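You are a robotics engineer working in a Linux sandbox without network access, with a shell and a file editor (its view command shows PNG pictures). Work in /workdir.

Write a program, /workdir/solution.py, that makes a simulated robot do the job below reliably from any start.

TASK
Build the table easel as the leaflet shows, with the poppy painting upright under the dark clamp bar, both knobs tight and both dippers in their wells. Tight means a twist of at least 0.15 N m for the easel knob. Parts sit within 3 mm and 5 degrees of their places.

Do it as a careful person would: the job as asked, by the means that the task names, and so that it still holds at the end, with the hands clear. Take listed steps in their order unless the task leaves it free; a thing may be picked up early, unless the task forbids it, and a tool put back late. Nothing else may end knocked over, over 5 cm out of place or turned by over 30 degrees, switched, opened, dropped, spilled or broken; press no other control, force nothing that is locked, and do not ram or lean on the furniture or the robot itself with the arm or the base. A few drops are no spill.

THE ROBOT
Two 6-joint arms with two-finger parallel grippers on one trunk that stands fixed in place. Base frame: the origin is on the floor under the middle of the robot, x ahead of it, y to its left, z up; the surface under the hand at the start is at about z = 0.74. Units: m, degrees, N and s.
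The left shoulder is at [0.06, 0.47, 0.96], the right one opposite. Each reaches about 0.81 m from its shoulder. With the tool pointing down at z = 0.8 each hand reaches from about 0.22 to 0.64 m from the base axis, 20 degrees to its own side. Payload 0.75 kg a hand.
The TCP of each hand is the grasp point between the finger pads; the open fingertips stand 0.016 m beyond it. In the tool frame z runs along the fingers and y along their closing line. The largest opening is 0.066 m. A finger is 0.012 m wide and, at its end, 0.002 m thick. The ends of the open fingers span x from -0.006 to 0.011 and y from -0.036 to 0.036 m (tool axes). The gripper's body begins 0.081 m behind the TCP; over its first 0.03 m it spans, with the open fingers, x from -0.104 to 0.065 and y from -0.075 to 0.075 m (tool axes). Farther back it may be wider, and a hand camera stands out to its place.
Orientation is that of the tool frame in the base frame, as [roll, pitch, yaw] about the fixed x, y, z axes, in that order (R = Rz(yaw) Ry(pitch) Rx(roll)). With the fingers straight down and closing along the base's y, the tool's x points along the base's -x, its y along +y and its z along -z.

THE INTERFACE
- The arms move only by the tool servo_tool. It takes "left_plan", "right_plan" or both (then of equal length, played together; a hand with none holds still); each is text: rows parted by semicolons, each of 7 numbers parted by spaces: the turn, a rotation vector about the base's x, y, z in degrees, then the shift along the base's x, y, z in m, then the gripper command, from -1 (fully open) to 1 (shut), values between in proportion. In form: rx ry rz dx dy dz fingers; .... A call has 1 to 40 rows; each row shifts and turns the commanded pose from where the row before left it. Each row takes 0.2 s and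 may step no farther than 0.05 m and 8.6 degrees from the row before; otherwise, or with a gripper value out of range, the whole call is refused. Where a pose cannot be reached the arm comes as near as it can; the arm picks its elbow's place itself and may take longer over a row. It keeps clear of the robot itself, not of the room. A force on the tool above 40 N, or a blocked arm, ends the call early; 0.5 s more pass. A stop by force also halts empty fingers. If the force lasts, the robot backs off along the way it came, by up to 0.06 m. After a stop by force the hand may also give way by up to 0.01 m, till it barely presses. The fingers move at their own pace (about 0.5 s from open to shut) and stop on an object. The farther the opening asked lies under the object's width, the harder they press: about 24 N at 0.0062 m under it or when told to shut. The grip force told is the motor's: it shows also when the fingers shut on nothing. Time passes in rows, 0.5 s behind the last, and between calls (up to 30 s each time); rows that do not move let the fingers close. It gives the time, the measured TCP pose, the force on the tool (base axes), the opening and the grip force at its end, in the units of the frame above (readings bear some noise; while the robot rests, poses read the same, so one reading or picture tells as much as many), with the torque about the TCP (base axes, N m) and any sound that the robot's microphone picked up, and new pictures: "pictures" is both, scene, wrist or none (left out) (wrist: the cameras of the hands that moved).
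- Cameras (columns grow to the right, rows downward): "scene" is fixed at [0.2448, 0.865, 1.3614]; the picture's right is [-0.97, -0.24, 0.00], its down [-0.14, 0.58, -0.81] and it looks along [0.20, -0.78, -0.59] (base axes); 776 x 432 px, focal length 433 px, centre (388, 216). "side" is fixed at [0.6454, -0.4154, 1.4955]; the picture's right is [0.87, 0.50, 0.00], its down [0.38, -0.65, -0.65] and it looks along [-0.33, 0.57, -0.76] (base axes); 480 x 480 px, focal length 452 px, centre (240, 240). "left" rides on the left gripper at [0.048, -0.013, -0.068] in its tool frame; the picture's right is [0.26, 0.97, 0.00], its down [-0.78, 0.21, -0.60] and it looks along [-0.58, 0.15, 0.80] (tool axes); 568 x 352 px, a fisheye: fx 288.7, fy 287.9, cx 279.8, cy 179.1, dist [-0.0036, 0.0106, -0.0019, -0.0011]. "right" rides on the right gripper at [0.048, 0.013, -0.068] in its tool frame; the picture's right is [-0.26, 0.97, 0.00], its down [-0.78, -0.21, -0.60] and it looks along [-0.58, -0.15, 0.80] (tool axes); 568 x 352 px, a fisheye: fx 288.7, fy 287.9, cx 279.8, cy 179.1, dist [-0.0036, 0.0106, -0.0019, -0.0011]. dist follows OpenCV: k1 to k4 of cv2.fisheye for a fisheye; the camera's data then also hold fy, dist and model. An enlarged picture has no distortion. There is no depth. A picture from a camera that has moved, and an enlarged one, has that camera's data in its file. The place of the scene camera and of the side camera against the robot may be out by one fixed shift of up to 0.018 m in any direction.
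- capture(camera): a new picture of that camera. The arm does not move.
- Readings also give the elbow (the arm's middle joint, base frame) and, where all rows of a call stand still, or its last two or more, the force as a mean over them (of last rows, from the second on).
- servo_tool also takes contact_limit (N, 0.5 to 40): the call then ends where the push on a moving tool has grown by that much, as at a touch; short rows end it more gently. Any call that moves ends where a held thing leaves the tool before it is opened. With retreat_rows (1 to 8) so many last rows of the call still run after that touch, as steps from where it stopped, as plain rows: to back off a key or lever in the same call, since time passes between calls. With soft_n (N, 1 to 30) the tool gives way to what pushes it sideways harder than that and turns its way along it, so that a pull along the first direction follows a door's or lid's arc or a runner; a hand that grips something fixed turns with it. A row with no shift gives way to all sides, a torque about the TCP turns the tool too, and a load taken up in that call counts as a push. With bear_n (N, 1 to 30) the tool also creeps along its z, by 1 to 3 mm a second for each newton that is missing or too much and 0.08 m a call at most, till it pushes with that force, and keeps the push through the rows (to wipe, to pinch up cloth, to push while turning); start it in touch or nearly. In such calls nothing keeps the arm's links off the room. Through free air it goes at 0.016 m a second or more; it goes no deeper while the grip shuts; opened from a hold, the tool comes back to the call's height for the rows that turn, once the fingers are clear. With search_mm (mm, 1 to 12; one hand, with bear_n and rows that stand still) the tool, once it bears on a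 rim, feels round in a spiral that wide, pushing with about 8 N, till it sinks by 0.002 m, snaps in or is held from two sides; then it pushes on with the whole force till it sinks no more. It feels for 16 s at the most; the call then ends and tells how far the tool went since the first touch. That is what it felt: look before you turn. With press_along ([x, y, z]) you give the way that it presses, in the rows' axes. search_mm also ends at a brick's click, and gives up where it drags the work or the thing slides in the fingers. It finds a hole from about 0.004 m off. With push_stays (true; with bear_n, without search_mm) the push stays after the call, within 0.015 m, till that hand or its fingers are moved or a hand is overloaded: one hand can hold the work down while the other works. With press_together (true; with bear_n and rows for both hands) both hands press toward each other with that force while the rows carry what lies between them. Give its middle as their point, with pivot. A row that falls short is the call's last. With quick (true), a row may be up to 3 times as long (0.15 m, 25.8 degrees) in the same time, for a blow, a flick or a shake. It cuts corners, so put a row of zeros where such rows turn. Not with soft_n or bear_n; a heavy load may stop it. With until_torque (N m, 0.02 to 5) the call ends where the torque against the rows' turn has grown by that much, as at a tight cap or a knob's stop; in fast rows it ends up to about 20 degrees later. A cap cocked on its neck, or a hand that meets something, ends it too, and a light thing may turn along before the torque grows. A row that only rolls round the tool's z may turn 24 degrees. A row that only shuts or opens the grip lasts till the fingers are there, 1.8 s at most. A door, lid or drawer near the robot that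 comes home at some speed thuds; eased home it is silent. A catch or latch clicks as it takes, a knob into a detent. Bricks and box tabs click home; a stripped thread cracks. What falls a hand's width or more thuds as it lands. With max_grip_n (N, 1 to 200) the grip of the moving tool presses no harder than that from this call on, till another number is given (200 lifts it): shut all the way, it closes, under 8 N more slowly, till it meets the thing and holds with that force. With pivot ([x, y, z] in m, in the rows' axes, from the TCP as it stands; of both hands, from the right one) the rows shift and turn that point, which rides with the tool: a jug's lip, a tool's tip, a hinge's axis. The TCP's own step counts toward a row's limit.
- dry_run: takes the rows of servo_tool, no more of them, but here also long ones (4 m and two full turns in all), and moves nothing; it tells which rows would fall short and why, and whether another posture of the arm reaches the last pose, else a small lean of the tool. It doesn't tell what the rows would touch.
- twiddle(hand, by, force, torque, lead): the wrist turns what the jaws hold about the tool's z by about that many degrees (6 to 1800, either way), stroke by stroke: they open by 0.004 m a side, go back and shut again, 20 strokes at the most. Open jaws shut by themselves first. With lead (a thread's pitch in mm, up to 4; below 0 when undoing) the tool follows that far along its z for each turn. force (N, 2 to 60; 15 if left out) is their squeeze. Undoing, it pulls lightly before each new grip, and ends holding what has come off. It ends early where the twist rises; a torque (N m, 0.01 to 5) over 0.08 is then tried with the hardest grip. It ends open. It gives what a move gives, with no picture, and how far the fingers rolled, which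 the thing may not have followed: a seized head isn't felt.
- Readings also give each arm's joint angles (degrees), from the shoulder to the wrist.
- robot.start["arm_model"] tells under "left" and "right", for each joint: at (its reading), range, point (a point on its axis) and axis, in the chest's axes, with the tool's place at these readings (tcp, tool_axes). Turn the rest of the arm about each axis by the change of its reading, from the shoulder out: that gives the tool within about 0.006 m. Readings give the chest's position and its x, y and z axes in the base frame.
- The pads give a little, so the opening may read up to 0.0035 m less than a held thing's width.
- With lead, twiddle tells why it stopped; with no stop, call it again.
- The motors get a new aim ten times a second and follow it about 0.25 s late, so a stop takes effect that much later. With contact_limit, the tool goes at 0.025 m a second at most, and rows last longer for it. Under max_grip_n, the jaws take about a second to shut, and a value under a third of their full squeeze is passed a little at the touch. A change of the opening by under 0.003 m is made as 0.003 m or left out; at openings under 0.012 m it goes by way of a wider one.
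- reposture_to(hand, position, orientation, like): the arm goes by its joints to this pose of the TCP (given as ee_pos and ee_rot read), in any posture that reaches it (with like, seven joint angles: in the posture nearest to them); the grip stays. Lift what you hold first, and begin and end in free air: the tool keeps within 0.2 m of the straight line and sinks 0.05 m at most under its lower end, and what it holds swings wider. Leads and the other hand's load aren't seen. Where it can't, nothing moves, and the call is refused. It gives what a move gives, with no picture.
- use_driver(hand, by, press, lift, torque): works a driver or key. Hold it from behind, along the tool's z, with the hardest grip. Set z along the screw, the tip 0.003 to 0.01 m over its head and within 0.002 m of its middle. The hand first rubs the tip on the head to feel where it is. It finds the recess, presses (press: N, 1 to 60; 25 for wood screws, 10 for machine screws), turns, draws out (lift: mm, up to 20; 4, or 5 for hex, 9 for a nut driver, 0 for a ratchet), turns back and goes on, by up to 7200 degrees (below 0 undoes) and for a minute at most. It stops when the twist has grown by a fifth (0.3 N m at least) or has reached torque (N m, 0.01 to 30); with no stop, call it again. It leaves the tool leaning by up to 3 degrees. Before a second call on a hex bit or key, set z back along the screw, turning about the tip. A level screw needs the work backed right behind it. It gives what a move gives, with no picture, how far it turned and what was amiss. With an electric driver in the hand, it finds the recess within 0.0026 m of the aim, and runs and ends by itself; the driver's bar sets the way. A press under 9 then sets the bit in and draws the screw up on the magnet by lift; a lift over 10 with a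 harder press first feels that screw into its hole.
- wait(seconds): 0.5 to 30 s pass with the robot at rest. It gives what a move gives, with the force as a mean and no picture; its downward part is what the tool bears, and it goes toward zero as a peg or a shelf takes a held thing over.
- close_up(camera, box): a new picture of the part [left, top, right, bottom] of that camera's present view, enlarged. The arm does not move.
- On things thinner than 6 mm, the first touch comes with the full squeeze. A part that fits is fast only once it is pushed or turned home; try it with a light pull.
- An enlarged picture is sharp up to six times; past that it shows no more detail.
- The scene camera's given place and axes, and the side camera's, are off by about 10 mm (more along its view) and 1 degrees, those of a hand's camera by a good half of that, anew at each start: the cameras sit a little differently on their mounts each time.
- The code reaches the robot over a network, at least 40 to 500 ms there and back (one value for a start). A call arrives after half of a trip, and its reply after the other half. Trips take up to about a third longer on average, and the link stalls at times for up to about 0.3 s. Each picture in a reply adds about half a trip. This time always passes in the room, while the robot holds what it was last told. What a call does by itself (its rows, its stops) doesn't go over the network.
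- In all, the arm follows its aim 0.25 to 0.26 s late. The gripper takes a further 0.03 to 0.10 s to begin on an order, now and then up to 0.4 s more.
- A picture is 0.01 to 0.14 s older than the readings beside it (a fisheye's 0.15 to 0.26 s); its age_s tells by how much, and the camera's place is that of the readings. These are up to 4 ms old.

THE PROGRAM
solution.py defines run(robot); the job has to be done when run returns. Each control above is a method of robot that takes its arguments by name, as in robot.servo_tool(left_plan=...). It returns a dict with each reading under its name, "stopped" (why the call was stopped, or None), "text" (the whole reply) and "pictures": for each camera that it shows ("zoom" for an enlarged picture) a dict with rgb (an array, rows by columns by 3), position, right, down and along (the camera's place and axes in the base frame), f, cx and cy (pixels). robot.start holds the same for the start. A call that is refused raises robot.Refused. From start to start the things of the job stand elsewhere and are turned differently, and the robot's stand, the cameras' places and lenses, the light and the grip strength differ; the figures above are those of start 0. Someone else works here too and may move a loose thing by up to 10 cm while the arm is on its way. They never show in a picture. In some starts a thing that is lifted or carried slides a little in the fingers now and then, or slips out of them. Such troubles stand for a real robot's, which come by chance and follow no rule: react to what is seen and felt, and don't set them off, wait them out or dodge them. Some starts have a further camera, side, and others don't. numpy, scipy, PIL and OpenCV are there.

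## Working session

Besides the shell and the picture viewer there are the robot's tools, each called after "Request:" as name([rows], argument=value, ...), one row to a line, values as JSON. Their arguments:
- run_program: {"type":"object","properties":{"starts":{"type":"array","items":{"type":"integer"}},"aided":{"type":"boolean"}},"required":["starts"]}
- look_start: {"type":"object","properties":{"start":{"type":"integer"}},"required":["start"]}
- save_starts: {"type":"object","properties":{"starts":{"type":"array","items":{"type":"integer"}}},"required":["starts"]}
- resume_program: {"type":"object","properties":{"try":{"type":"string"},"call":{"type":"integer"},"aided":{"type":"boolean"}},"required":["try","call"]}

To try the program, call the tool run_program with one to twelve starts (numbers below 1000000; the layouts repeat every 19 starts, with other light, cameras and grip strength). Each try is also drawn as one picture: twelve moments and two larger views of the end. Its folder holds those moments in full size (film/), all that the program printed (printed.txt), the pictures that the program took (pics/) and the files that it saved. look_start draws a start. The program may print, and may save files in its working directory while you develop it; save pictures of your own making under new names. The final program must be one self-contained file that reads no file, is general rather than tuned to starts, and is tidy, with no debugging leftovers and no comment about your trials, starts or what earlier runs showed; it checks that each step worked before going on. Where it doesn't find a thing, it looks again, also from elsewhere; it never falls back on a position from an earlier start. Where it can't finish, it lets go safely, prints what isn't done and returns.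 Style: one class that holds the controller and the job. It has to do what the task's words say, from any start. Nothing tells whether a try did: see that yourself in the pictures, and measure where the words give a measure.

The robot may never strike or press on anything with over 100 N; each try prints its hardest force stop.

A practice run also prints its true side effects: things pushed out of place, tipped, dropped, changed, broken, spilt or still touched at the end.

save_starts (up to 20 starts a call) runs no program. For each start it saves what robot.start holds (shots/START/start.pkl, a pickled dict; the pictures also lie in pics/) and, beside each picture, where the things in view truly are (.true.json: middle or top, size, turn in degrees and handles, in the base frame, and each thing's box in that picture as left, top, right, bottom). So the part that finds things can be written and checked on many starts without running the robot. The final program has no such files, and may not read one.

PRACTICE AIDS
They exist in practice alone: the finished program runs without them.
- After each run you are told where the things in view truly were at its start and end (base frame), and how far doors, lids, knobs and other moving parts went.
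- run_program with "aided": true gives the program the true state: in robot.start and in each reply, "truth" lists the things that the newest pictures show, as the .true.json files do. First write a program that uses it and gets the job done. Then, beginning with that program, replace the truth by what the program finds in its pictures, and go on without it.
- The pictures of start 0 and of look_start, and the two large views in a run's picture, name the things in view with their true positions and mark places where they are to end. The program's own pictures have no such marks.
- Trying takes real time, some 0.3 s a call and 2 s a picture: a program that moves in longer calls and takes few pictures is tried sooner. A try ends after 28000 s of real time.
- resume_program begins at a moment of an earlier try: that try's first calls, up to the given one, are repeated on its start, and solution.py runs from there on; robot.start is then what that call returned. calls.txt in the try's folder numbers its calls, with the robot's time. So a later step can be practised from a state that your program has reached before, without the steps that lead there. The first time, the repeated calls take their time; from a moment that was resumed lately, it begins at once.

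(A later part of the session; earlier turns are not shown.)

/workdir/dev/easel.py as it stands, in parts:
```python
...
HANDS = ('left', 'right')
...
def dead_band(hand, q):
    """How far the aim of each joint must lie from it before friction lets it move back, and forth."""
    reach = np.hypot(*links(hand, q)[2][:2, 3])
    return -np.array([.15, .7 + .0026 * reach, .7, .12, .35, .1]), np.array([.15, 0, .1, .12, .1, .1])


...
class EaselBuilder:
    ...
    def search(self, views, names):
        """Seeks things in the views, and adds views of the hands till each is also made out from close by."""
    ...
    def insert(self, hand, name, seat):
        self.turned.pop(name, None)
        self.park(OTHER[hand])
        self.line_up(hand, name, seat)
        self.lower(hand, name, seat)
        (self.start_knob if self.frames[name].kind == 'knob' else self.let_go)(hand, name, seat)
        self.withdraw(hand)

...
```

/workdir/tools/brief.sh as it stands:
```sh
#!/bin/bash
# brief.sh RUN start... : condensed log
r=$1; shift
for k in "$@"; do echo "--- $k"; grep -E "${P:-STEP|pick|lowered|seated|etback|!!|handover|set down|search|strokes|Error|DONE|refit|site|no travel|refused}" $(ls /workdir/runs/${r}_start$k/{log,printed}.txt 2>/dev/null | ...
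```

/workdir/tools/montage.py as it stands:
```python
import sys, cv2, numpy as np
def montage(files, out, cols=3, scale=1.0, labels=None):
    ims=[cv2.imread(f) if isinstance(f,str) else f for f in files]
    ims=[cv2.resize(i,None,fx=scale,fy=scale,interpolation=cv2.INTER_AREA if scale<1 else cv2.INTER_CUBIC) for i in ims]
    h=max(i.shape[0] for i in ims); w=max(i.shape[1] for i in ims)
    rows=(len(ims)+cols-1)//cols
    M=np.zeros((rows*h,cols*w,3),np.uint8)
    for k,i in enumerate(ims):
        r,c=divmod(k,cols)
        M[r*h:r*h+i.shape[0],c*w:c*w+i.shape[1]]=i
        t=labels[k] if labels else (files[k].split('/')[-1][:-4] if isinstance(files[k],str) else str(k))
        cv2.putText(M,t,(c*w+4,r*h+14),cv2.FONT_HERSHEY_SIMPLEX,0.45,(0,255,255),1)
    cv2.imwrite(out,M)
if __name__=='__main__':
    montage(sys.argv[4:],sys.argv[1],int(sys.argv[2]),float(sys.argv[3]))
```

```bash
cd /workdir; grep -H "LAT" runs/058_*/log.txt | awk -F: '!s[$1]++' | sed -E 's/\| true.*LAT/LAT/' ; echo; for k in 139 141 148; do echo "--- $k"; grep "STEP 9" -A70 runs/058_start$k/log.txt | sed '/STEP 10/,$d' | cut -c1-190; done
```

```text
runs/058_start136/log.txt:[470]   seated True [-0.  -0.1  0.  -1.   0.1  1.2] LAT -0.8
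runs/058_start137/log.txt:[446]   seated True [ 0.8  0.1  0.1  0.3 -0.2 -0.1] LAT 0.1
runs/058_start138/log.txt:[479]   seated True [ 0.1 -0.   0.   0.1 -0.   1.3] LAT -1.0
runs/058_start139/log.txt:[489]   seated True [-0.6  0.3  0.2 -2.2  0.   0.7] LAT -1.7
runs/058_start140/log.txt:[429]   seated True [-0.2 -0.1 -0.1 -1.4  0.6  0.6] LAT -1.2
runs/058_start141/log.txt:[432]   seated False [ 2.4 -1.8 -1.1  0.9  2.7  4.3] LAT 2.1
runs/058_start142/log.txt:[377]   seated True [-0.5  0.   0.  -1.   0.2  1.3] LAT -2.0
runs/058_start143/log.txt:[383]   seated True [-0.2  0.   0.1 -0.1  0.1 -1.3] LAT -0.5
runs/058_start144/log.txt:[383]   seated True [-0.4  0.  -0.2 -1.1  0.3  0.8] LAT -2.0
runs/058_start145/log.txt:[404]   seated True [-0.2 -0.   0.1  0.9  0.7  0.2] LAT 1.3
runs/058_start148/log.txt:[469]   seated False [ 0.3  0.   0.1 -1.7  1.6  3. ] LAT -0.1
runs/058_start151/log.txt:[418]   seated True [-0.4  0.3 -0.2 -2.  -0.1  0.1] LAT -2.1

--- 139
[317] STEP 9 fitting the painting
[317] pick painting right skew 0 merit 2.30 [98.  0. 99.] [-0.5  -0.   -0.87]
[333]   closed [ 0.2  0.1 -0.3 -0.8 -0.6  1.2] [ 0.2  0.2 -0.1 -1.5 -0.1  0.9] 3.1 33.5 marks None
[340]   load meas [ 0.5  0.5 -0.2 -1.4  0.   0.8] blur 4.6 3.1
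[343]   load kept [ 0.5  0.5 -0.2 -1.4  0.   0.8] blur 7.5 3.1
[352]   load meas [ 0.4  0.7 -0.2 -1.4  0.   0.7] blur 1.6 3.1
[354]   load kept [ 0.4  0.7 -0.2 -1.4  0.   0.7] blur 5.4 3.1
[357]   inspect True [-0.6 17.3 -0.6] [0.77 3.17 1.6 ] ['base 0.99', 'ledge 1.00', 'post 1 0.85', 'painting 0.76', 'painting 0.86']
[360]   inspect False [ 0.3  0.3 -1.5] [0.77 3.16 1.59] ['base 0.84', 'base 0.84', 'ledge 0.84', 'painting 0.58', 'painting 0.63']
[363]   inspect True [ 0.  -0.2 -0.4] [13.64 10.05 14.65] ['base 0.85', 'base 0.87', 'ledge 0.88', 'painting 0.62', 'painting 0.74']
[366]   inspect True [ -6.7 -21.2   1.4] [0.56 1.24 0.79] ['base 0.80', 'base 0.80', 'ledge 1.00', 'post 1 0.74', 'painting 0.76', 'painting 0.68']
[369]   inspect True [ 7.3  6.2 -6.4] [1.01 0.71 1.85] ['base 0.98', 'ledge 0.99', 'painting 0.55', 'painting 0.80']
[372]   load kept [ 1.   0.3 -1.   0.7 -2.9  3.6] blur 3.8 3.1
[377]       came 8 [ 0.3 -0.2  0.3  0.6  0.  -0.5]
[378]       slid 8 [ 0.1 -0.3 -0.1  1.8  0.8 -3.3] [1.8, 1.8, 1.2]
[379]       slid -1 [ 0.2  0.2  0.3 -0.1 -0.4  0. ] [1.6, 0.5, 2.2]
[385]   load MOVEDmeas [  1.2   0.3   0.2  10.7  -2.3 -12.9] blur 3.7 3.1
[386]       slid 2 [ 0.2  0.  -0.4  5.3  3.5  4.3] [-6.7, -11.5, 5.6]
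[387]       slid 28 [-0.4 -0.4  0.2  1.3 -1.4 -5. ] [-2.4, -3.3, -6.0]
[387]   lowered [-0.4 -0.4  0.2  1.3 -1.4 23. ] [-2.4, -3.3, -6.0]
Setback: the painting caught on its way down
[395]    seek load False 0.21 near 0.21 [ 0.  0.  0. -0. -0. -0.]
[407] search []
[407] searched; lost set()
[407] handover right [-105.   -0.   68.] [ 1.  0. -0.]
[415]   load meas [ 0.4  0.5  0.2 -0.8 -0.3 -0.6] blur 2.4 3.1
[430]   closed [-0.2  0.  -0.1 -0.4  0.1  0.6] [0.4 0.1 0.2 0.3 0.1 1.3] 3.1 32.4 marks 17
[435]   load MOVED [-0.1  3.5 -0.   1.7  0.   2.6] blur 7.3 3.1
[439]   load kept [-0.1  3.5 -0.   1.7  0.   2.6] blur 8.0 3.1
[445]   load meas [-0.1  0.4  0.1  0.6  0.2  1.3] blur 1.6 3.1
[448]   inspect True [ 0.1 -0.   0.7] [0.39 0.34 0.43] ['base 0.98', 'ledge 0.86', 'painting 0.93']
[451]   inspect True [ 0.1 -0.3  0.1] [0.37 0.33 0.41] ['base 0.93', 'ledge 0.57', 'painting 1.00']
[453]       settle painting True 2 made good 5.9 [-0.1  0.1  0.1  0.2  0.6 -1.2]
[455]   load kept [-0.1  0.5  0.1 -0.   0.1  1. ] blur 2.0 3.1
[465]       came 14 [-0.1 -0.3  0.1  0.4  0.   1. ]
[466]       slid 8 [ 0.1 -0.1 -0.3  0.8 -0.7  0.7] [-5.2, 1.0, 2.3]
[467]       slid -1 [-0.  -0.5 -0.3  0.2 -1.1  4.4] [0.0, 2.0, 6.0]
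[469]   load kept [-0.1  0.5  0.1 -0.   0.1  1. ] blur 3.0 3.1
[470]       slid -2 [-0.2 -0.6 -0.2  0.4 -0.6  5. ] [-1.1, 1.6, 5.8]
[470]   lowered [-0.2 -0.6 -0.2  0.4 -0.6  3.5] [-1.1, 1.6, 5.8]
[477]   inspect True [-1.8 -0.6 -1.5] [0.88 0.39 1.92] ['base 0.91', 'ledge 0.95', 'painting 0.90']
[480]   inspect True [-0.8  0.1 -0.6] [0.82 0.33 1.06] ['post 1 0.73', 'post 1 0.79', 'ledge 0.89', 'base 0.74', 'painting 0.94']
[483]   inspect True [0.4 0.2 1. ] [0.45 0.3  0.54] ['base 0.99', 'ledge 1.00', 'painting 1.00']
[486]   inspect True [ 0.   0.1 -0.1] [0.45 0.28 0.54] ['base 0.95', 'ledge 0.90', 'painting 1.00']
[489]   inspect True [ 0. -0. -0.] [0.42 0.28 0.53] ['base 0.98', 'ledge 0.98', 'painting 0.80', 'painting 0.79']
[489]   seated True [-0.6  0.3  0.2 -2.2  0.   0.7] | true z post 896 dipp 769 post 896 dipp 769 ledg 815 pain 893 LAT -1.7
== s9 call 489 t=794 cpu=201
--- 141
[340] STEP 9 fitting the painting
[340] pick painting right skew 16 merit 1.40 [ 12.   0. 154.] [ 0.5  -0.   -0.87]
[358]   closed [-15.9  -0.2   0.1  -0.1  -4.3  -1.5] [-15.2  -0.1  -1.5  -0.1  -2.3  -1.2] 5.9 17.1 marks None
[366]   closed [-15.2  -0.1  -1.5  -0.1  -2.3  -1.2] [ 0.5 -1.   0.1  0.9 -0.  -1.3] 3.0 28.7 marks None
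[366]   load meas [ 0.5 -1.   0.1  0.9 -0.  -1.3] blur 3.1 3.0
[371]   load meas [ 0.7 -1.4  0.2  1.5 -0.1 -1.1] blur 3.7 3.0
[375]    seek load False 0.52 near 0.52 [ 0.  0.  0.  0.  0. -0.]
[383]   load meas [ 0.9 -0.   0.3 -0.5 -0.  -1. ] blur 1.8 3.0
[389]   load meas [ 0.8  2.3 -1.2 -6.6  0.  -1.9] blur 13.1 3.0
[392]   inspect True [-2.8 -5.1 -4.8] [2.23 1.87 3.48] ['base 0.72', 'base 0.72', 'ledge 0.86', 'post 1 0.89', 'painting 0.87']
[395]   inspect True [2.1 3.2 3. ] [0.51 0.46 0.94] ['base 0.82', 'base 0.82', 'post 1 0.80', 'ledge 0.93', 'painting 0.95']
[398]   load kept [ 0.1  0.2 -0.  -2.1  0.4  1.1] blur 2.8 3.0
[408]       came 13 [ 0.1 -0.  -0.1 -0.3 -0.2 -0.1]
[409]       slid 8 [-0.2  0.1 -0.2 -1.  -0.5 -5.5] [1.4, 7.2, 1.5]
[410]       slid -1 [-0.   0.1 -0.1 -1.6 -0.4  2.6] [0.9, 4.6, -1.0]
[412]   load kept [ 0.1  0.2 -0.  -2.1  0.4  1.1] blur 4.4 3.0
[413]       slid -2 [ 0.3 -0.2 -0.2  1.2  0.4  1.2] [1.7, 3.6, 2.3]
[413]   lowered [ 0.3 -0.2 -0.2  1.2  0.4 -0.8] [1.7, 3.6, 2.3]
[420]   inspect True [1.4 0.9 0.7] [1.14 0.34 1.4 ] ['base 0.98', 'ledge 0.88', 'post 1 0.77', 'painting 0.74', 'painting 0.65']
[423]   inspect True [0.2 0.  0.1] [0.96 0.34 1.  ] ['base 0.96', 'ledge 0.95', 'post 1 0.70', 'painting 1.00']
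[426]   inspect True [ 0.2 -0.1 -0.7] [0.78 0.32 0.74] ['base 1.00', 'post 1 0.66', 'ledge 0.96', 'painting 0.93']
[429]   inspect True [-1.9  5.5  0.1] [1.6  0.44 1.38] ['base 0.99', 'post 1 0.61', 'ledge 1.00', 'painting 0.75', 'painting 0.92']
[432]   inspect True [ 1.1 -3.   3.6] [0.85 0.77 1.57] ['ledge 0.96', 'base 0.85', 'painting 0.81', 'painting 0.97']
[432]   seated False [ 2.4 -1.8 -1.1  0.9  2.7  4.3] | true z post 896 dipp 769 post 896 dipp 769 ledg 815 pain 893 LAT 2.1
[432] refit painting
[452]   closed [-0.3 -0.1 -0.2 -0.3 -0.2  0.6] [ 0.4  1.2 -0.1 -3.4  0.1  1.9] 3.0 29.8 marks None
[453]       slid 28 [ 0.8 -0.2 -0.   1.3  3.7 -5.9] [6.2, -7.1, -2.0]
Setback: the painting did not sit right
[460]    seek load False 0.24 near 0.24 [ 0.  0.  0.  0.  0. -0.]
[472] search []
[472] searched; lost set()
[479]   load meas [ 1.   1.4  0.4 -4.  -0.   1.7] blur 1.5 3.0
[485]   load meas [ 0.8  1.5  0.4 -4.  -0.1  1.8] blur 1.5 3.0
[488]   inspect True [-0.6 -0.6  0.3] [0.4  0.42 0.45] ['base 0.94', 'ledge 0.93', 'painting 0.81', 'painting 0.79']
[491]   inspect True [0.1 0.1 0.4] [0.37 0.41 0.41] ['base 0.97', 'ledge 0.87', 'post 1 0.71', 'painting 0.87']
[497]   load meas [ 0.6  1.5  0.4 -3.9 -0.1  2.3] blur 1.4 3.0
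[502]       came 11 [ 0.1  0.1 -0.1  0.2  0.5 -0.9]
[503]       slid 8 [-0.1 -0.3  0.1  2.6  0.2 -0.7] [2.2, -1.7, 3.3]
[504]       slid -1 [-0.2 -0.3  0.1  2.4 -0.1  2.7] [0.3, 2.2, 5.2]
[510]   load meas [ 0.3  1.6  0.5 -4.1 -0.1  2.9] blur 1.6 3.0
[510]   lowered [ 0.1 -0.2 -0.   2.1  0.6  0.6] [0.9, 2.7, 5.1]
[517]   inspect True [2.1 0.1 0.6] [0.53 0.48 0.75] ['base 0.98', 'ledge 1.00', 'post 1 0.76', 'painting 1.00']
[520]   inspect True [ 0.   0.1 -0. ] [0.42 0.47 0.62] ['base 0.97', 'ledge 1.00', 'post 1 0.84', 'painting 0.98']
[520]   seated True [-0.1  0.  -0.1  2.2  0.1  0.7] | true z post 896 dipp 769 post 896 dipp 769 ledg 815 pain 893 LAT 3.4
== s9 call 520 t=809 cpu=155
--- 148
[373] STEP 9 fitting the painting
[373] pick painting right skew 22 merit 1.31 [ -5.   0. 156.] [ 0.17 -0.   -0.98]
[389]   closed [-22.    0.   -0.1   0.1  -4.5  -0.2] [-18.9  -0.1  -0.3   0.2  -3.7  -0.4] 6.3 26.5 marks None
[395]   closed [-18.9  -0.1  -0.3   0.2  -3.7  -0.4] [ 0.5 -1.1  0.3 -0.2 -0.2  0.5] 3.2 32.5 marks None
[395]   load meas [ 0.5 -1.1  0.3 -0.2 -0.2  0.5] blur 2.0 3.2
[400]   load meas [-0.  -0.9  0.2  0.3 -0.   0.4] blur 2.5 3.2
[404]    seek load False 0.61 near 0.61 [ 0.  0.  0.  0. -0. -0.]
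[410]   load meas [-0.6 -0.6  0.2 -0.4 -0.1  1.4] blur 2.5 3.2
[414]   load meas [-0.7 -0.6  0.1 -0.3 -0.1  1.1] blur 2.6 3.2
[417]   inspect True [0.4 0.5 1.7] [0.89 0.44 0.6 ] ['base 0.96', 'ledge 0.94', 'painting 0.94']
[420]   inspect True [ 0.5 -0.1  1.1] [0.71 0.4  0.58] ['base 0.96', 'ledge 0.87', 'painting 0.95']
[424]   load meas [-0.6 -0.7  0.1 -0.6 -0.1  0.8] blur 1.9 3.2
[444]       came 24 [-0.   0.1 -0.1 -1.3  0.2 -4.8]
[445]       slid 8 [ 0.1  0.4 -0.1 -3.6  1.2 -1.6] [-4.2, -6.3, -3.4]
[446]       slid -1 [ 0.3  0.2  0.1 -2.   0.9  1.2] [3.2, 4.4, 8.2]
[450]   load meas [-0.6 -0.6  0.1 -0.7 -0.1  0.7] blur 3.4 3.2
[450]   lowered [ 0.2 -0.1  0.1 -1.5  0.7  0.3] [2.4, 4.3, 8.1]
[457]   inspect True [-1.1  0.8  0.6] [1.13 0.34 1.26] ['base 1.00', 'post 1 0.74', 'ledge 0.94', 'painting 0.88']
[460]   inspect True [-0.5  0.1 -0.1] [1.   0.32 1.05] ['base 0.99', 'post 1 0.83', 'ledge 0.94', 'painting 0.94']
[463]   inspect True [-0.   1.9  1. ] [1.38 0.51 1.61] ['base 0.95', 'ledge 1.00', 'post 1 0.42', 'painting 0.77', 'painting 0.90']
[466]   inspect True [-0.7 -0.9  0.7] [1.09 0.36 1.09] ['base 0.99', 'post 1 0.75', 'ledge 0.77', 'painting 0.98']
[469]   inspect True [0.6 0.3 0.5] [0.94 0.33 1.04] ['base 0.99', 'ledge 0.88', 'painting 0.96']
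[469]   seated False [ 0.3  0.   0.1 -1.7  1.6  3. ] | true z post 896 dipp 769 post 896 dipp 769 ledg 815 pain 893 LAT -0.1
[469] refit painting
[483]   closed [ 0.2  0.   0.  -1.3 -0.3 -0.7] [ 1.   2.3  0.7 -0.8 -0.1  0.2] 3.2 32.2 marks None
[484]       slid -2 [-0.2 -0.9  0.1  4.8  1.1  5.4] [-5.9, -8.1, 0.6]
Setback: the painting did not sit right
[498]    unregistered scene 498
[504] search ['right board', 'dipper 1']
[504]    found right board 0.65  [ 518. -267.  759.] up [0. 0. 1.] yaw -89 6
[519] searched; lost set()
[522]   inspect True [-0.1 -0.1  0. ] [0.37 0.24 0.41] ['base 0.91', 'ledge 0.95', 'post 1 0.87', 'painting 1.00']
[522]   seated True [-1.  -0.   0.1 -1.2 -1.5  0.7] | true z post 896 dipp 769 post 896 dipp 769 ledg 815 pain 893 LAT -0.5
== s9 call 522 t=1120 cpu=170
```

```bash
cd /workdir; for k in 136 137 138 139 140 141 142 143 144 145 148 151; do echo $k $(grep -o "LAT.*" runs/058_start$k/log.txt | cut -c5-); done; cat > /tmp/s.py <<'E'
import sys; sys.path.insert(0,'/workdir/dev')
from aid import *
d,a,b=sys.argv[1],int(sys.argv[2]),int(sys.argv[3])
for r in np.loadtxt(f'/workdir/runs/{d}/sends.txt'):
    if a<=r[0]<=b:
        aim0,read0,aim1,read1,gone=r[6:].reshape(5,6); lo,hi=dead_band(HANDS[int(r[1])],read1)
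        print(int(r[0]),int(r[2]),'rows',int(r[5]),'daim',(aim1-aim0)[:5],'want',gone[:5],'got',(read1-read0)[:5],'lag',(aim1-read1)[:3],'band',lo[1:3],hi[1:3])
E
python3 /tmp/s.py 058_start139 373 379;  python3 /tmp/s.py 058_start141 399 413; python3 /tmp/s.py 057_start121 444 450
```

```text
136 -0.8 -0.8 -1.3
137 0.1 0.1 0.1 1.1
138 -1.0 -1.0 -1.0 -1.0 -1.1 -1.0 -1.0
139 -1.7 -1.7 -1.7 -2.8 -3.8 -3.8 -3.8
140 -1.2 -1.1 -1.1 -2.2 -2.1 -2.0 -2.0
141 2.1 3.4 2.1 2.8 2.0 2.1 2.8 2.8
142 -2.0 -2.0 -2.0 -2.0 -2.0 -2.0 -2.0
143 -0.5 -0.1 -0.4 -1.2 -0.3 -0.3
144 -2.0 -2.0 -2.0 -2.1 -2.0 -1.0 -1.0
145 1.3 1.3 1.3 0.6 0.5 0.5 0.5
148 -0.1 -0.5 -0.5 -0.5 -0.6 -0.4 0.6 0.6
151 -2.1 -2.0 -2.0 -2.1 -2.1 -2.1 -2.1
373 0 rows 3 daim [ 0.01  0.02  1.34  0.22 -1.1 ] want [ 0.01  0.02  0.62  0.22 -0.74] got [-0.09  0.    0.37  0.45 -0.48] lag [-0.04 -0.48  0.36] band [-1.96 -0.7 ] [0.  0.1]
374 0 rows 3 daim [ 0.33  0.6   0.79 -0.11 -0.8 ] want [ 0.14  0.12  0.79 -0.09 -0.8 ] got [ 0.1   0.25  1.37  0.2  -1.41] lag [ 0.19 -0.13 -0.48] band [-1.96 -0.7 ] [0.  0.1]
375 0 rows 2 daim [ 0.08 -0.04 -0.86 -0.16  0.52] want [ 0.08 -0.04 -0.06 -0.16  0.07] got [ 0.13  0.13 -0.4   0.    0.42] lag [ 0.1  -0.3  -0.36] band [-1.96 -0.7 ] [0.  0.1]
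376 0 rows 3 daim [-0.01 -1.74  1.23 -0.04 -0.91] want [-0.02 -0.07  0.77 -0.04 -0.81] got [ 0.08  0.    0.08 -0.15 -0.33] lag [ 0.01 -2.04  0.79] band [-1.96 -0.7 ] [0.  0.1]
377 0 rows 2 daim [-0.22  0.    1.05  0.34 -0.86] want [-0.06  0.01  1.05  0.21 -0.85] got [-0.02 -0.05  1.1  -0.02 -0.92] lag [-0.19 -1.91  0.05] band [-1.96 -0.7 ] [0.  0.1]
378 1 rows 3 daim [ 0.    2.08  0.44  0.38 -0.46] want [-0.    0.17  0.44  0.38 -0.47] got [ 0.01  0.22  0.78  0.08 -0.79] lag [-0.16 -0.05 -0.24] band [-1.96 -0.7 ] [0.  0.1]
379 1 rows 3 daim [ 0.4   0.34  1.23  0.39 -1.35] want [ 0.09  0.29  0.88  0.69 -1.02] got [ 0.05  0.15  1.24  0.93 -1.28] lag [ 0.19  0.14 -0.25] band [-1.95 -0.7 ] [0.  0.1]
399 0 rows 4 daim [-0.35  0.01  1.93 -0.33 -1.5 ] want [-0.05  0.01  1.25 -0.17 -1.06] got [-0.12  0.34  1.7  -0.48 -1.59] lag [-0.08 -0.38 -0.35] band [-2.13 -0.7 ] [0.  0.1]
400 0 rows 2 daim [ 0.01 -2.29  0.6   0.22 -0.26] want [ 0.01 -0.54  0.59  0.23 -0.27] got [-0.02 -0.03 -0.22  0.19  0.48] lag [-0.05 -2.64  0.92] band [-2.13 -0.7 ] [0.  0.1]
401 0 rows 1 daim [-0.04 -0.71  1.82 -0.04 -1.52] want [-0.03 -0.71  1.82 -0.05 -1.52] got [-0.08 -0.58  1.45  0.1  -1.27] lag [-0.01 -2.25  0.47] band [-2.12 -0.7 ] [0.  0.1]
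402 0 rows 2 daim [-0.01 -0.27  1.2  -0.32 -0.9 ] want [-0.01 -0.27  1.2  -0.21 -0.9 ] got [-0.07 -0.45  1.75 -0.35 -1.55] lag [ 0.05 -1.94 -0.45] band [-2.12 -0.7 ] [0.  0.1]
403 0 rows 2 daim [0.02 2.01 0.12 0.18 0.56] want [0.01 0.07 0.12 0.07 0.12] got [ 0.   -0.11  1.07  0.05 -0.04] lag [ 0.07  0.18 -0.85] band [-2.12 -0.7 ] [0.  0.1]
404 0 rows 6 daim [ 0.32  0.83 -4.5   0.31  2.91] want [ 0.24  0.83 -4.5   0.31  2.92] got [ 0.31  0.83 -5.36  0.49  4.  ] lag [0.08 0.   0.16] band [-2.12 -0.7 ] [0.  0.1]
405 0 rows 4 daim [-0.36 -2.33  2.71 -0.33 -2.33] want [-0.13 -0.21  1.91 -0.27 -1.88] got [-0.21 -0.19  2.22 -0.42 -2.41] lag [-0.07 -2.14 -0.21] band [-2.12 -0.7 ] [0.  0.1]
406 0 rows 1 daim [ 0.01 -0.21  0.7   0.16 -0.25] want [ 0.01 -0.21  0.7   0.07 -0.24] got [-0.03 -0.19  0.89  0.01 -0.45] lag [-0.03 -2.14 -0.09] band [-2.12 -0.7 ] [0.  0.1]
407 0 rows 1 daim [-0.02 -0.17  0.64 -0.01 -0.65] want [-0.02 -0.17  0.63 -0.01 -0.45] got [ 0.03 -0.09  0.29 -0.01 -0.18] lag [-0.08 -2.2   0.45] band [-2.12 -0.7 ] [0.  0.1]
408 0 rows 2 daim [-0.16 -0.19  1.01 -0.3  -0.8 ] want [-0.09 -0.18  1.02 -0.05 -0.81] got [-0.14 -0.39  1.39 -0.01 -1.02] lag [-0.1  -1.92 -0.28] band [-2.12 -0.7 ] [0.  0.1]
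409 1 rows 3 daim [ 0.    1.99  0.53 -0.13 -0.52] want [-0.01  0.07  0.53 -0.13 -0.52] got [-0.02 -0.03  1.74 -0.47 -1.3 ] lag [-0.08  0.1  -1.11] band [-2.12 -0.7 ] [0.  0.1]
410 1 rows 3 daim [-0.22 -2.39  2.18  0.01 -1.82] want [-0.16 -0.16  0.96  0.11 -1.04] got [-0.06 -0.33  0.72  0.1  -0.47] lag [-0.24 -1.96  0.35] band [-2.12 -0.7 ] [0.  0.1]
413 1 rows 4 daim [-0.02  2.1   0.23 -0.03 -0.2 ] want [-0.1   0.13  0.54 -0.01 -0.8 ] got [-0.17 -0.03  0.64  0.08 -1.05] lag [-0.08  0.16  0.01] band [-2.12 -0.7 ] [0.  0.1]
444 0 rows 3 daim [-0.13  2.13  0.72  0.27 -1.22] want [-0.13  0.23  0.69  0.27 -1.02] got [-0.15  0.03  1.01  0.08 -1.17] lag [-0.13  0.19 -0.22] band [-2.02 -0.7 ] [0.  0.1]
445 0 rows 2 daim [-0.05  0.28  0.18  0.19 -0.44] want [-0.05  0.28  0.18  0.19 -0.44] got [ 0.    0.23  0.04  0.02 -0.11] lag [-0.18  0.05  0.24] band [-2.02 -0.7 ] [0.  0.1]
446 0 rows 2 daim [-0.11  0.15  0.64  0.16 -0.92] want [-0.11  0.15  0.64  0.17 -0.93] got [-0.27  0.04  0.72  0.54 -0.98] lag [0.01 0.11 0.02] band [-2.02 -0.7 ] [0.  0.1]
447 0 rows 2 daim [ 0.24  0.2   0.33 -0.38 -0.45] want [ 0.1   0.2   0.33 -0.38 -0.45] got [ 0.13  0.04  0.62 -0.36 -0.84] lag [ 0.12  0.16 -0.19] band [-2.02 -0.7 ] [0.  0.1]
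448 0 rows 1 daim [-0.34  0.24  0.05 -0.03 -0.02] want [-0.08  0.24  0.05 -0.03 -0.02] got [-0.04  0.13  0.41 -0.04 -0.31] lag [-0.18  0.11 -0.55] band [-2.02 -0.7 ] [0.  0.1]
449 1 rows 2 daim [-0.1   0.22  0.74  0.01 -0.74] want [-0.1   0.23  0.1   0.   -0.3 ] got [-0.18  0.03  1.37 -0.12 -1.15] lag [-0.07  0.19 -1.18] band [-2.02 -0.7 ] [0.  0.1]
450 1 rows 3 daim [-0.16  0.34  0.32  0.2  -1.47] want [-0.08  0.53 -0.15  0.1  -0.61] got [-0.15  0.43 -0.34  0.21 -0.38] lag [-0.08  0.1  -0.52] band [-2.03 -0.7 ] [0.  0.1]
```

```bash
cd /workdir; for d in runs/058_* runs/057_*; do python3 - $d <<'E'
import sys,re
t=open(sys.argv[1]+'/log.txt').read()
m=re.search(r'STEP 9.*?(STEP 10|$)',t,re.S)
if m:
    L=m[0].split('\n'); g=[l for l in L if 'pick' in l or 'handover' in l][-1]
    i=[k for k,l in enumerate(L) if 'seated' in l][0]; L=L[:i+1]; lo=[l for l in L if 'lowered' in l][-1]; ca=[l for l in L if 'came' in l][-1]; sl=[l for l in L if 'slid' in l][-3:]
    f=lambda l:re.findall(r'\[([^\]]*)\]',l)[1].split()
    print(sys.argv[1][-3:],'came',f(ca)[3:],'slid x',[f(l)[3] for l in sl],'low',f(lo)[3:],'seat',f(L[-1])[3:],re.findall('LAT.*',L[-1]),re.findall(r'\[([^\]]*)\]',g)[1:])
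E
done
```

```text
136 came ['-0.1', '0.4', '0.2'] slid x ['-1.', '-1.8'] low ['-1.', '0.6', '0.3'] seat ['-1.', '0.1', '1.2'] ['LAT -0.8'] [' -4.   0. 145.', ' 0.17 -0.   -0.98']
137 came ['-0.8', '0.5', '-0.9'] slid x ['-0.2', '0.5'] low ['0.2', '-3.5', '-0.8'] seat ['0.3', '-0.2', '-0.1'] ['LAT 0.1'] ['  3.  -0. 146.', ' 0.  0. -1.']
138 came ['0.3', '0.6', '0.2'] slid x ['-1.8', '-0.6'] low ['-0.6', '-0.', '0.3'] seat ['0.1', '-0.', '1.3'] ['LAT -1.0'] [' -5.   0. 145.', ' 0.34 -0.   -0.94']
139 came ['0.4', '0.', '1.'] slid x ['0.8', '0.2', '0.4'] low ['0.4', '-0.6', '3.5'] seat ['-2.2', '0.', '0.7'] ['LAT -1.7'] ['-105.   -0.   68.', ' 1.  0. -0.']
140 came ['-0.2', '0.1', '1.1'] slid x ['-1.6', '-1.4'] low ['-1.4', '1.', '0.4'] seat ['-1.4', '0.6', '0.6'] ['LAT -1.2'] ['  3.  -0. 146.', ' 0.  0. -1.']
141 came ['-0.3', '-0.2', '-0.1'] slid x ['-1.', '-1.6', '1.2'] low ['1.2', '0.4', '-0.8'] seat ['0.9', '2.7', '4.3'] ['LAT 2.1'] [' 12.   0. 154.', ' 0.5  -0.   -0.87']
142 came ['-0.6', '-0.2', '0.4'] slid x ['-0.7', '-0.4'] low ['-0.1', '-0.6', '-0.1'] seat ['-1.', '0.2', '1.3'] ['LAT -2.0'] ['  2.  -0. 146.', ' 0.17  0.   -0.98']
143 came ['0.1', '-0.5', '1.'] slid x ['-0.7', '-0.5'] low ['-1.3', '0.3', '0.4'] seat ['-0.1', '0.1', '-1.3'] ['LAT -0.5'] [' 17.  -0. 146.', ' 0.17  0.   -0.98']
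144 came ['-0.2', '0.4', '0.3'] slid x ['0.5', '-1.1', '-1.7'] low ['-1.7', '0.2', '0.8'] seat ['-1.1', '0.3', '0.8'] ['LAT -2.0'] [' 98.   0. 124.', '-0.5  -0.   -0.87']
145 came ['-0.1', '0.1', '-2.6'] slid x ['0.2', '1.4'] low ['0.2', '0.5', '0.5'] seat ['0.9', '0.7', '0.2'] ['LAT 1.3'] ['  3.  -0. 146.', ' 0.  0. -1.']
148 came ['-1.3', '0.2', '-4.8'] slid x ['-3.6', '-2.'] low ['-1.5', '0.7', '0.3'] seat ['-1.7', '1.6', '3.'] ['LAT -0.1'] [' -5.   0. 156.', ' 0.17 -0.   -0.98']
151 came ['0.2', '-0.4', '-1.7'] slid x ['-1.2', '-1.9', '-2.5'] low ['-2.5', '-0.1', '1.1'] seat ['-2.', '-0.1', '0.1'] ['LAT -2.1'] ['99.  0. 99.', '-0.64 -0.   -0.77']
114 came ['-0.2', '0.5', '-0.8'] slid x ['-0.7', '0.1'] low ['0.4', '0.5', '0.1'] seat ['0.7', '0.', '0.8'] [] ['103.   0. 121.', '-0.94 -0.   -0.34']
115 came ['1.1', '0.4', '0.4'] slid x ['-1.5', '-2.4'] low ['-1.6', '0.1', '0.'] seat ['-1.5', '0.4', '1.1'] [] ['-19.   0. 145.', ' 0.17 -0.   -0.98']
116 came ['0.6', '0.4', '-1.'] slid x ['0.', '0.5'] low ['0.5', '-1.3', '0.3'] seat ['0.8', '0.2', '0.4'] [] [' -4.   0. 145.', ' 0.17 -0.   -0.98']
117 came ['-1.1', '-0.2', '0.5'] slid x ['-0.2', '0.9'] low ['1.', '0.4', '0.2'] seat ['0.6', '0.3', '1.4'] [] [' -4.   0. 145.', ' 0.17 -0.   -0.98']
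121 came ['-0.1', '0.6', '-0.8'] slid x ['-2.8', '-0.1', '0.2'] low ['0.2', '-0.5', '0.7'] seat ['1.1', '-1.', '0.'] [] ['  3.  -0. 146.', ' 0.  0. -1.']
123 came ['-0.8', '0.5', '0.5'] slid x ['-0.4', '-0.9'] low ['-0.8', '-0.6', '0.1'] seat ['-1.', '0.1', '1.2'] [] ['  3.  -0. 146.', ' 0.  0. -1.']
125 came ['-0.4', '0.5', '-1.4'] slid x ['0.7', '1.'] low ['0.9', '0.5', '0.6'] seat ['1.1', '0.1', '0.8'] [] [' 99.   0. 124.', '-0.64 -0.   -0.77']
126 came ['-0.3', '-0.3', '0.7'] slid x ['1.1', '0.4'] low ['0.6', '-0.4', '0.'] seat ['1.1', '-0.1', '0.7'] [] ['  3.  -0. 146.', ' 0.  0. -1.']
127 came ['0.2', '0.4', '0.5'] slid x ['0.6', '0.4'] low ['0.6', '-1.3', '0.2'] seat ['0.', '0.', '0.4'] [] [' -5.   0. 145.', ' 0.34 -0.   -0.94']
128 came ['0.4', '-0.9', '2.7'] slid x ['-1.1', '0.3'] low ['1.1', '-1.7', '0.6'] seat ['1.4', '0.', '1.2'] [] [' -5.   0. 145.', ' 0.34 -0.   -0.94']
130 came ['-0.8', '0.8', '1.7'] slid x ['-0.8', '-1.'] low ['-0.1', '-1.3', '0.5'] seat ['-0.5', '0.1', '0.2'] [] [' -5.   0. 145.', ' 0.34 -0.   -0.94']
131 came ['-0.3', '-0.7', '1.6'] slid x ['0.5', '2.4', '2.4'] low ['2.4', '0.3', '0.8'] seat ['1.1', '0.3', '1.3'] [] [' -5.   0. 156.', ' 0.17 -0.   -0.98']
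```

```bash
cd /workdir; for k in 136 137; do echo "--- $k"; N=400 P="." tools/brief.sh 058 $k | sed -n '/STEP 1 /,/STEP 5/p;/STEP 12/,$p' | grep -v "stroke [0-9]" | cut -c1-170 | head -75; done; grep -m1 things runs/058_start136/log.txt runs/058_start137/log.txt | cut -c1-600
```

```text
--- 136
[54] STEP 1 clearing the dipper 1 away
[54] pick dipper 1 right skew 0 merit 3.37 [-2. -3. 37.] [ 0. -0. -1.]
[65] closed [ 0.1 -0.1 0.1 0.6 -0. -0. ] [ 0.4 0. 0. 0.7 0.1 -0.7] 40.8 30.8 marks 42
[68] load kept [ 0.4 0. 0. 0.7 0.1 -0.7] blur 1.1 40.8
[68] set down [ 365. -313. 749.] -66
[72] load kept [ 0.4 0. 0. 0.7 0.1 -0.7] blur 1.2 40.8
== s1 call 78 t=203 cpu=71
[78] STEP 2 clearing the dipper 2 away
== s2 call 78 t=203 cpu=71
[78] STEP 3 clearing the knob 1 away
== s3 call 78 t=203 cpu=71
[78] STEP 4 clearing the knob 2 away
[78] pick knob 2 left skew 0 merit 0.06 [-0. 8. 18.] [ 0. -0.94 -0.34]
[90] closed [-0.1 -0. -0.2 -0. 0.1 -0.2] [ 0.3 -3.8 -0.3 -8.1 -0.4 6.4] 26.4 30.7 marks 25
[93] load kept [ 0.3 -3.8 -0.3 -8.1 -0.4 6.4] blur 2.8 26.4
[96] load kept [ 0.3 -3.8 -0.3 -8.1 -0.4 6.4] blur 2.9 26.4
[96] set down [380. 248. 761.] -21
[100] load kept [ 0.3 -3.8 -0.3 -8.1 -0.4 6.4] blur 3.0 26.4
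[106] pick knob 2 left skew 0 merit 1.82 [ 4. 8. 17.] [-0.35 -0.61 -0.71]
[117] closed [ 0.2 -0.4 0.3 0. 0.5 -1.2] [-0.8 0.7 -0.8 -0.4 -0.1 -1.4] 26.4 31.6 marks 22
[120] load kept [-0.8 0.7 -0.8 -0.4 -0.1 -1.4] blur 1.4 26.4
[120] set down [384. 241. 748.] 151
[123] load kept [-0.8 0.7 -0.8 -0.4 -0.1 -1.4] blur 1.5 26.4
== s4 call 129 t=307 cpu=78
[129] STEP 5 standing the base
[616] STEP 12 fitting the knob
[616] pick knob 2 left skew 0 merit 1.93 [-2. 1. 20.] [-0.15 0.09 -0.98]
[629] closed [-0.1 0.2 -0.2 0.5 -0.4 0.7] [-0.4 -2.2 0.1 0.5 -0.1 -0.3] 26.4 31.3 marks 33
[632] load kept [-0.4 -2.2 0.1 0.5 -0.1 -0.3] blur 1.2 26.4
[636] load kept [-0.4 -2.2 0.1 0.5 -0.1 -0.3] blur 1.3 26.4
[638] load kept [-0.4 -2.2 0.1 0.5 -0.1 -0.3] blur 1.4 26.4
[640] peer True [0.9 0.6 0.5] [1.51 1.67 1.76 0.97 0.76 1.05] [head rail 0.91]
[643] inspect True [-0.4 0.6 2.6] [0.47 0.66 0.49] [clamp bar 0.76, clamp bar 0.78, head rail 0.97, post 1 0.78, knob 2 0.96]
[646] load kept [-0.7 -0. 0.1 0.5 -0.2 -0.5] blur 0.9 26.4
[648] peer True [-0.3 -0. 0.2] [1.07 0.94 1.77 0.49 0.66 0.53] [head rail 0.85, head rail 0.92]
[663] came 20 [-0.1 0. 0.1 -0.3 0.2 1.6]
[664] slid 5 [-0.5 -0.4 -0.1 0.5 -0.9 1.5] [4.1, -2.2, 11.7]
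[666] load kept [-0.6 -0. 0.1 0.4 -0.2 -0.5] blur 1.0 26.4
[667] slid 3 [-0.4 -0.3 -0.1 -0. -0.7 3.5] [-1.8, 2.6, 7.5]
[669] load kept [-0.6 -0. 0.1 0.4 -0.2 -0.5] blur 1.1 26.4
[671] peer True [-0.1 1.3 -0. ] [1.28 1.27 1.89 2.31 0.7 0.83] [head rail 0.92, clamp bar 0.00]
[674] inspect True [ 0.4 -0.2 -0.5] [0.49 0.63 0.51] [clamp bar 0.78, clamp bar 0.58, post 1 0.88, head rail 1.00, knob 2 1.00]
[674] on stud True [-0.4 -0.3 -0.1 -0. -0.7 6.5] [-0.6 -0.1 0.2 -0. 0.5 6.1]
[674] lowered [-0.6 -0.1 0.2 -0. 0.5 6.1] [-0.9, 1.3, 7.0]
 !! call 678 servo_tool None [heard: thud]
[680] strokes left 165 lean 40 -2.17 150
Setback: the knob 2 is not where it was seen
[701] search [knob 2]
[701] found knob 2 0.60 askew [ 277. -411. 751.] up [-0.39 0.91 -0.12] yaw -85 6
[762] searched; lost {knob 2}
[762] strokes left 195 lean 10 -0.68 150
Setback: the knob 2 is not where it was seen
[785] search [knob 2]
[785] found knob 2 0.58 askew [ 276. -407. 750.] up [-0.14 0.98 -0.15] yaw -87 6
[848] searched; lost {knob 2}
[848] strokes left 195 lean 10 -0.67 150
Setback: the knob 2 is not where it was seen
[871] search [knob 2]
[871] found knob 2 0.59 askew [ 276. -412. 751.] up [ 0.07 0.99 -0.12] yaw -88 6
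[931] searched; lost {knob 2}
[931] strokes left 195 lean 10 -0.67 150
Setback: the knob 2 is not where it was seen
[954] search [knob 2]
[954] found knob 2 0.59 askew [ 277. -419. 750.] up [ 0.14 0.98 -0.15] yaw -89 6
[1016] searched; lost {knob 2}
[1016] strokes left 195 lean 10 -0.67 150
Setback: the knob 2 is not where it was seen
[1039] search [knob 2]
[1039] found knob 2 0.57 askew [ 276. -411. 754.] up [-0.13 0.97 -0.18] yaw -86 6
[1098] searched; lost {knob 2}
[1098] strokes left 195 lean 10 -0.67 150
Setback: the knob 2 is not where it was seen
== s12 call 1105 t=2501 cpu=351
NOT DONE fitting the knob
--- 137
[52] STEP 1 clearing the dipper 1 away
== s1 call 52 t=108 cpu=58
[52] STEP 2 clearing the dipper 2 away
== s2 call 52 t=108 cpu=58
[52] STEP 3 clearing the knob 1 away
== s3 call 52 t=108 cpu=58
[52] STEP 4 clearing the knob 2 away
== s4 call 52 t=108 cpu=58
[52] STEP 5 standing the base
[576] STEP 12 fitting the knob
[576] pick knob 1 left skew 0 merit 1.31 [-1. -0. 20.] [ 0.56 0.32 -0.77]
[588] closed [ 0. -0. 0.1 0.5 -0.2 0.4] [-0.5 -1.5 0.5 0.4 0.1 -0.4] 26.8 33.4 marks 44
[591] load kept [-0.5 -1.5 0.5 0.4 0.1 -0.4] blur 1.2 26.8
[596] load kept [-0.5 -1.5 0.5 0.4 0.1 -0.4] blur 1.3 26.7
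[598] load kept [-0.5 -1.5 0.5 0.4 0.1 -0.4] blur 1.5 26.7
[600] peer True [ 0.1 -1.5 0.4] [1.13 1.13 1.75 1.01 1.23 0.84] [head rail 1.00]
[603] inspect True [ 0. -0.1 0.2] [0.55 0.62 0.55] [clamp bar 0.88, head rail 0.95, post 1 1.00, knob 1 0.87]
[604] settle knob 1 True 1 made good 5.3 [ 0.2 -0.7 -0.5 -1.5 0.9 -4.9]
[606] load kept [-0.8 -0.5 0.7 0.3 0. -0.4] blur 0.9 26.7
[608] peer True [0.3 0.1 0.2] [0.82 0.71 1.76 0.56 0.64 0.57] [head rail 0.94]
[618] came 15 [-0. 0.3 0.4 0.2 -0.5 0.4]
[619] slid 5 [ 0. -0.2 -0.2 0.5 -2.1 1.1] [0.1, -2.7, 5.4]
[621] load MOVED [-0.8 -0.3 0.8 0.7 0.1 -0.5] blur 1.5 26.7
[622] slid 3 [-0.1 -0.3 -0.3 0.4 -1.7 2.9] [3.2, -9.9, 3.7]
[624] load kept [-0.8 -0.3 0.8 0.7 0.1 -0.5] blur 1.6 26.7
[626] peer True [-0.5 1. -0.1] [1.33 1.27 2.07 1.06 1.15 0.8 ] [head rail 0.89, clamp bar 0.85]
[629] inspect True [0.7 0.5 0.4] [0.61 0.6 0.51] [clamp bar 0.89, head rail 0.91, post 1 0.50, knob 1 0.82, knob 1 0.82]
[629] on stud True [-0.1 -0.3 -0.3 0.4 -1.7 5.9] [ 1. -1.4 -0.8 0.8 -0.2 6.5]
[629] lowered [ 1. -1.4 -0.8 0.8 -0.2 6.5] [1.7, -7.7, 0.9]
[635] strokes right 210 lean 0 -0.26 60
[757] inspect True [ 0. -0. -0.] [0.39 0.39 0.51] [clamp bar 0.85, clamp bar 0.85, head rail 0.89, post 1 0.75, knob 1 0.82, knob 1 0.91]
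[757] seated True [ 0.3 -0.1 0. 0. -0. -0. ] | true z post 896 dipp 769 post 896 dipp 769 ledg 815 pain 893 clam 971 head 1011 knob 1026 LAT 1.1
== s12 call 757 t=1463 cpu=167
[757] STEP 13 fitting the knob
[757] pick knob 2 left skew 0 merit 2.20 [-2. 2. 20.] [-0.12 0.12 -0.98]
[770] closed [ 0.5 -0.2 -0.2 -1.2 0.4 -0.9] [ -2.6 -11.2 0.6 4.7 -1.3 -9.7] 26.2 33.0 marks 22
[773] load kept [ -2.6 -11.2 0.6 4.7 -1.3 -9.7] blur 4.8 26.2
Setback: the grip on the knob 2 cannot be changed for one that seats it
[780] seek load True 0.51 near 0.42 [ 0. 60. 0. -0. 0. 17.]
[792] search []
[792] searched; lost set()
[799] seek load False 0.50 near 0.47 [ 0. 0. 0. 0. 0. -0.]
[799] load meas [-2.1 48.8 1.9 -6.5 -1.3 7.7] blur 7.2 26.6
[803] seek load False 0.51 near 0.49 [ 0. 0. 0. 0. 0. -0.]
[803] load meas [-2.1 48.8 1.9 -6.5 -1.3 7.7] blur 8.2 26.6
[803] peer False [0. 0. 0.] [1.81 5.63 1.84 5.9 1.11 5.7 ] []
[806] inspect False [ 0.3 0.5 -1.3] [5.87 1.08 5.7 ] [head rail 0.94, clamp bar 0.76, post 2 0.92, knob 2 0.34, knob 2 0.17]
[809] inspect False [ 0.1 0.1 -0.7] [5.85 1.07 5.7 ] [head rail 0.90, knob 2 0.51, knob 2 0.59]
[812] inspect False [-0.1 0.1 -0.4] [5.84 1.06 5.7 ] [head rail 0.95, clamp bar 0.96, knob 2 0.45, knob 2 0.24]
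[815] inspect False [ 0.1 -0.2 -0.9] [5.83 1.05 5.69] [clamp bar 0.90, head rail 0.98, post 2 0.46, knob 2 0.28, knob 2 0.44]
[818] inspect False [ 0.1 -0. -0.2] [5.83 1.05 5.69] [clamp bar 0.93, head rail 1.00, post 2 0.41, knob 2 0.42, knob 2 0.29]
[821] inspect False [-0.1 0.1 -0.2] [5.83 1.05 5.69] [clamp bar 0.90, head rail 0.98, post 2 0.50, knob 2 0.50, knob 2 0.40]
Setback: the knob 2 and its place could not be seen together
[825] seek load False 0.49 near 0.45 [ 0. 0. 0. 0. 0. -0.]
[837] search []
[837] searched; lost set()
[840] load meas [-2.1 48.8 1.9 -6.5 -1.3 7.7] blur 9.2 26.6
[844] seek load True 0.51 near 0.45 [-0. 9. 0. -6. 0. 6.]
[844] load meas [ -1.9 57.8 2. -11.5 -1.3 14.2] blur 6.0 26.6
[844] peer False [0. 0. 0.] [1.67 4.01 1.69 4.17 1. 4.14] []
[847] inspect False [-0.1 0. -0.2] [4.16 0.99 4.14] [clamp bar 0.98, head rail 1.00, post 2 0.50, knob 2 0.50, knob 2 0.54]
[850] inspect False [ 0.1 -0. -0. ] [4.16 0.99 4.14] [clamp bar 0.93, head rail 1.00, post 2 0.39, knob 2 0.38, knob 2 0.32]
[853] inspect False [-0. -0. -0.1] [4.16 0.99 4.14] [clamp bar 0.76, clamp bar 0.80, head rail 1.00, post 2 0.56, knob 2 0.43, knob 2 0.33]
[856] inspect False [ 0.1 -0. -0.1] [4.16 0.99 4.14] [clamp bar 0.79, clamp bar 0.81, head rail 1.00, post 2 0.44, knob 2 0.48, knob 2 0.46]
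[859] inspect False [ 0. -0. -0.1] [4.16 0.99 4.14] [clamp bar 0.93, head rail 0.97, post 2 0.54, knob 2 0.39, knob 2 0.48]
[862] inspect False [-0.1 0. 0. ] [4.16 0.99 4.14] [clamp bar 0.93, head rail 0.98, post 2 0.46, knob 2 0.36, knob 2 0.37]
Setback: the knob 2 and its place could not be seen together
[866] seek load False 0.50 near 0.50 [ 0. 0. 0. -0. 0. -0.]
[878] search []
[878] searched; lost set()
[884] seek load False 0.54 near 0.54 [ 0. 0. 0. -0. 0. -0.]
[884] load meas [ -1.9 57.8 2. -11.5 -1.3 14.2] blur 7.3 26.6
[888] seek load False 0.55 near 0.55 [ 0. 0. 0. -0. 0. -0.]
[888] load meas [ -1.9 57.8 2. -11.5 -1.3 14.2] blur 8.4 26.6
[888] peer False [0. 0. 0.] [1.81 5.63 1.84 5.78 1.04 5.76] []
runs/058_start136/log.txt:[54] things base 568 47 774 93 | left board 510 318 753 -94 | right board 494 -210 760 -87 | painting 629 -204 825 -88 | ledge 452 -212 776 -87 | clamp bar 530 -208 771 -87 | post 1 506 409 772 -4 | post 2 503 359 772 -4 | head rail 509 298 771 176 | dipper 1 374 -61 759 57 | dipper 2 376 -170 768 -82 | knob 1 615 223 758 -132 | knob 2 469 181 754 -173 LOST set()
runs/058_start137/log.txt:[52] things base 483 4 774 -95 | left board 463 253 753 -90 | right board 459 -277 760 -97 | painting 593 -294 825 -97 | ledge 417 -272 776 -97 | clamp bar 495 -282 771 -97 | post 1 453 293 773 -0 | post 2 453 343 773 -0 | head rail 463 233 772 -0 | dipper 1 348 -278 769 -22 | dipper 2 551 -303 769 97 | knob 1 573 165 759 -25 | knob 2 396 139 758 -45 LOST set()
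```

```bash
cd /workdir; ls runs/058_start136 | grep -E "v00(8|9)|v06[67]|v068"| tr '\n' ' '; ls runs/058_start137 | grep -E "v07[67]"| tr '\n' ' '; python3 tools/montage.py view/m.png 3 1.0 runs/058_start136/v0090*.jpg runs/058_start137/v0770*.jpg runs/058_start137/v0773*.jpg runs/058_start136/v0669*.jpg runs/058_start136/v0674*.jpg runs/058_start136/v068[3-6]*.jpg; sed -n 672,682p runs/058_start136/calls.txt; python3 /tmp/s.py 058_start136 674 680
```

```text
v0083_left.jpg v0086_left.jpg v0090_left.jpg v0093_left.jpg v0096_left.jpg v0666_left.jpg v0669_left.jpg v0671_left.jpg v0674_right.jpg v0684_left.jpg v0762_left.jpg v0766_left.jpg v0770_left.jpg v0773_left.jpg v0776_left.jpg v0778_scene.jpg 672 1233.8 s servo_tool
673 1235.0 s wait
674 1235.2 s close_up
675 1241.0 s servo_tool
676 1246.3 s servo_tool
677 1247.8 s servo_tool
678 1253.5 s servo_tool
679 1256.2 s servo_tool
680 1260.3 s servo_tool
681 1261.5 s servo_tool
682 1265.8 s servo_tool
675 0 rows 23 daim [-24.54 -56.21  37.37 -41.79   4.95] want [-24.53 -54.97  36.61 -41.55   4.96] got [-24.36 -55.07  35.91 -41.83   5.27] lag [-0.32 -1.14  0.8 ] band [-1.23 -0.7 ] [0.  0.1]
676 1 rows 23 daim [ -5.13  12.76 -22.76  15.21  23.2 ] want [  0.53  13.66 -23.94  -1.36  25.56] got [ -5.26  13.89 -24.19  15.73  24.72] lag [ 0.2  -0.74  1.2 ] band [-2.05 -0.7 ] [0.  0.1]
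677 1 rows 2 daim [0. 0. 0. 0. 0.] want [0. 0. 0. 0. 0.] got [ 0.04  0.26 -0.41 -0.09  0.43] lag [ 0.16 -1.    1.61] band [-2.05 -0.7 ] [0.  0.1]
678 0 rows 25 daim [  5.25 -12.62  20.5  -15.53 -21.48] want [  5.84   1.23  -2.35 -16.89   2.77] got [  5.19 -13.69  23.08 -15.56 -23.78] lag [ 0.22  0.07 -0.97] band [-1.93 -0.7 ] [0.  0.1]
679 0 rows 10 daim [ 0.22 -4.04 -5.8  -0.02  7.95] want [ 0.22 -2.15 -5.8  -0.02  7.95] got [ 0.4  -1.65 -6.19 -0.41  8.25] lag [-0.03 -2.39 -0.31] band [-1.9 -0.7] [0.  0.1]
680 0 rows 17 daim [-35.39 -45.78  39.84   2.41   5.54] want [-35.27 -46.43  39.04   2.41   5.54] got [-35.53 -46.94  38.39   2.8    6.21] lag [ 0.11 -0.74  0.75] band [-1.24 -0.7 ] [0.  0.1]
```

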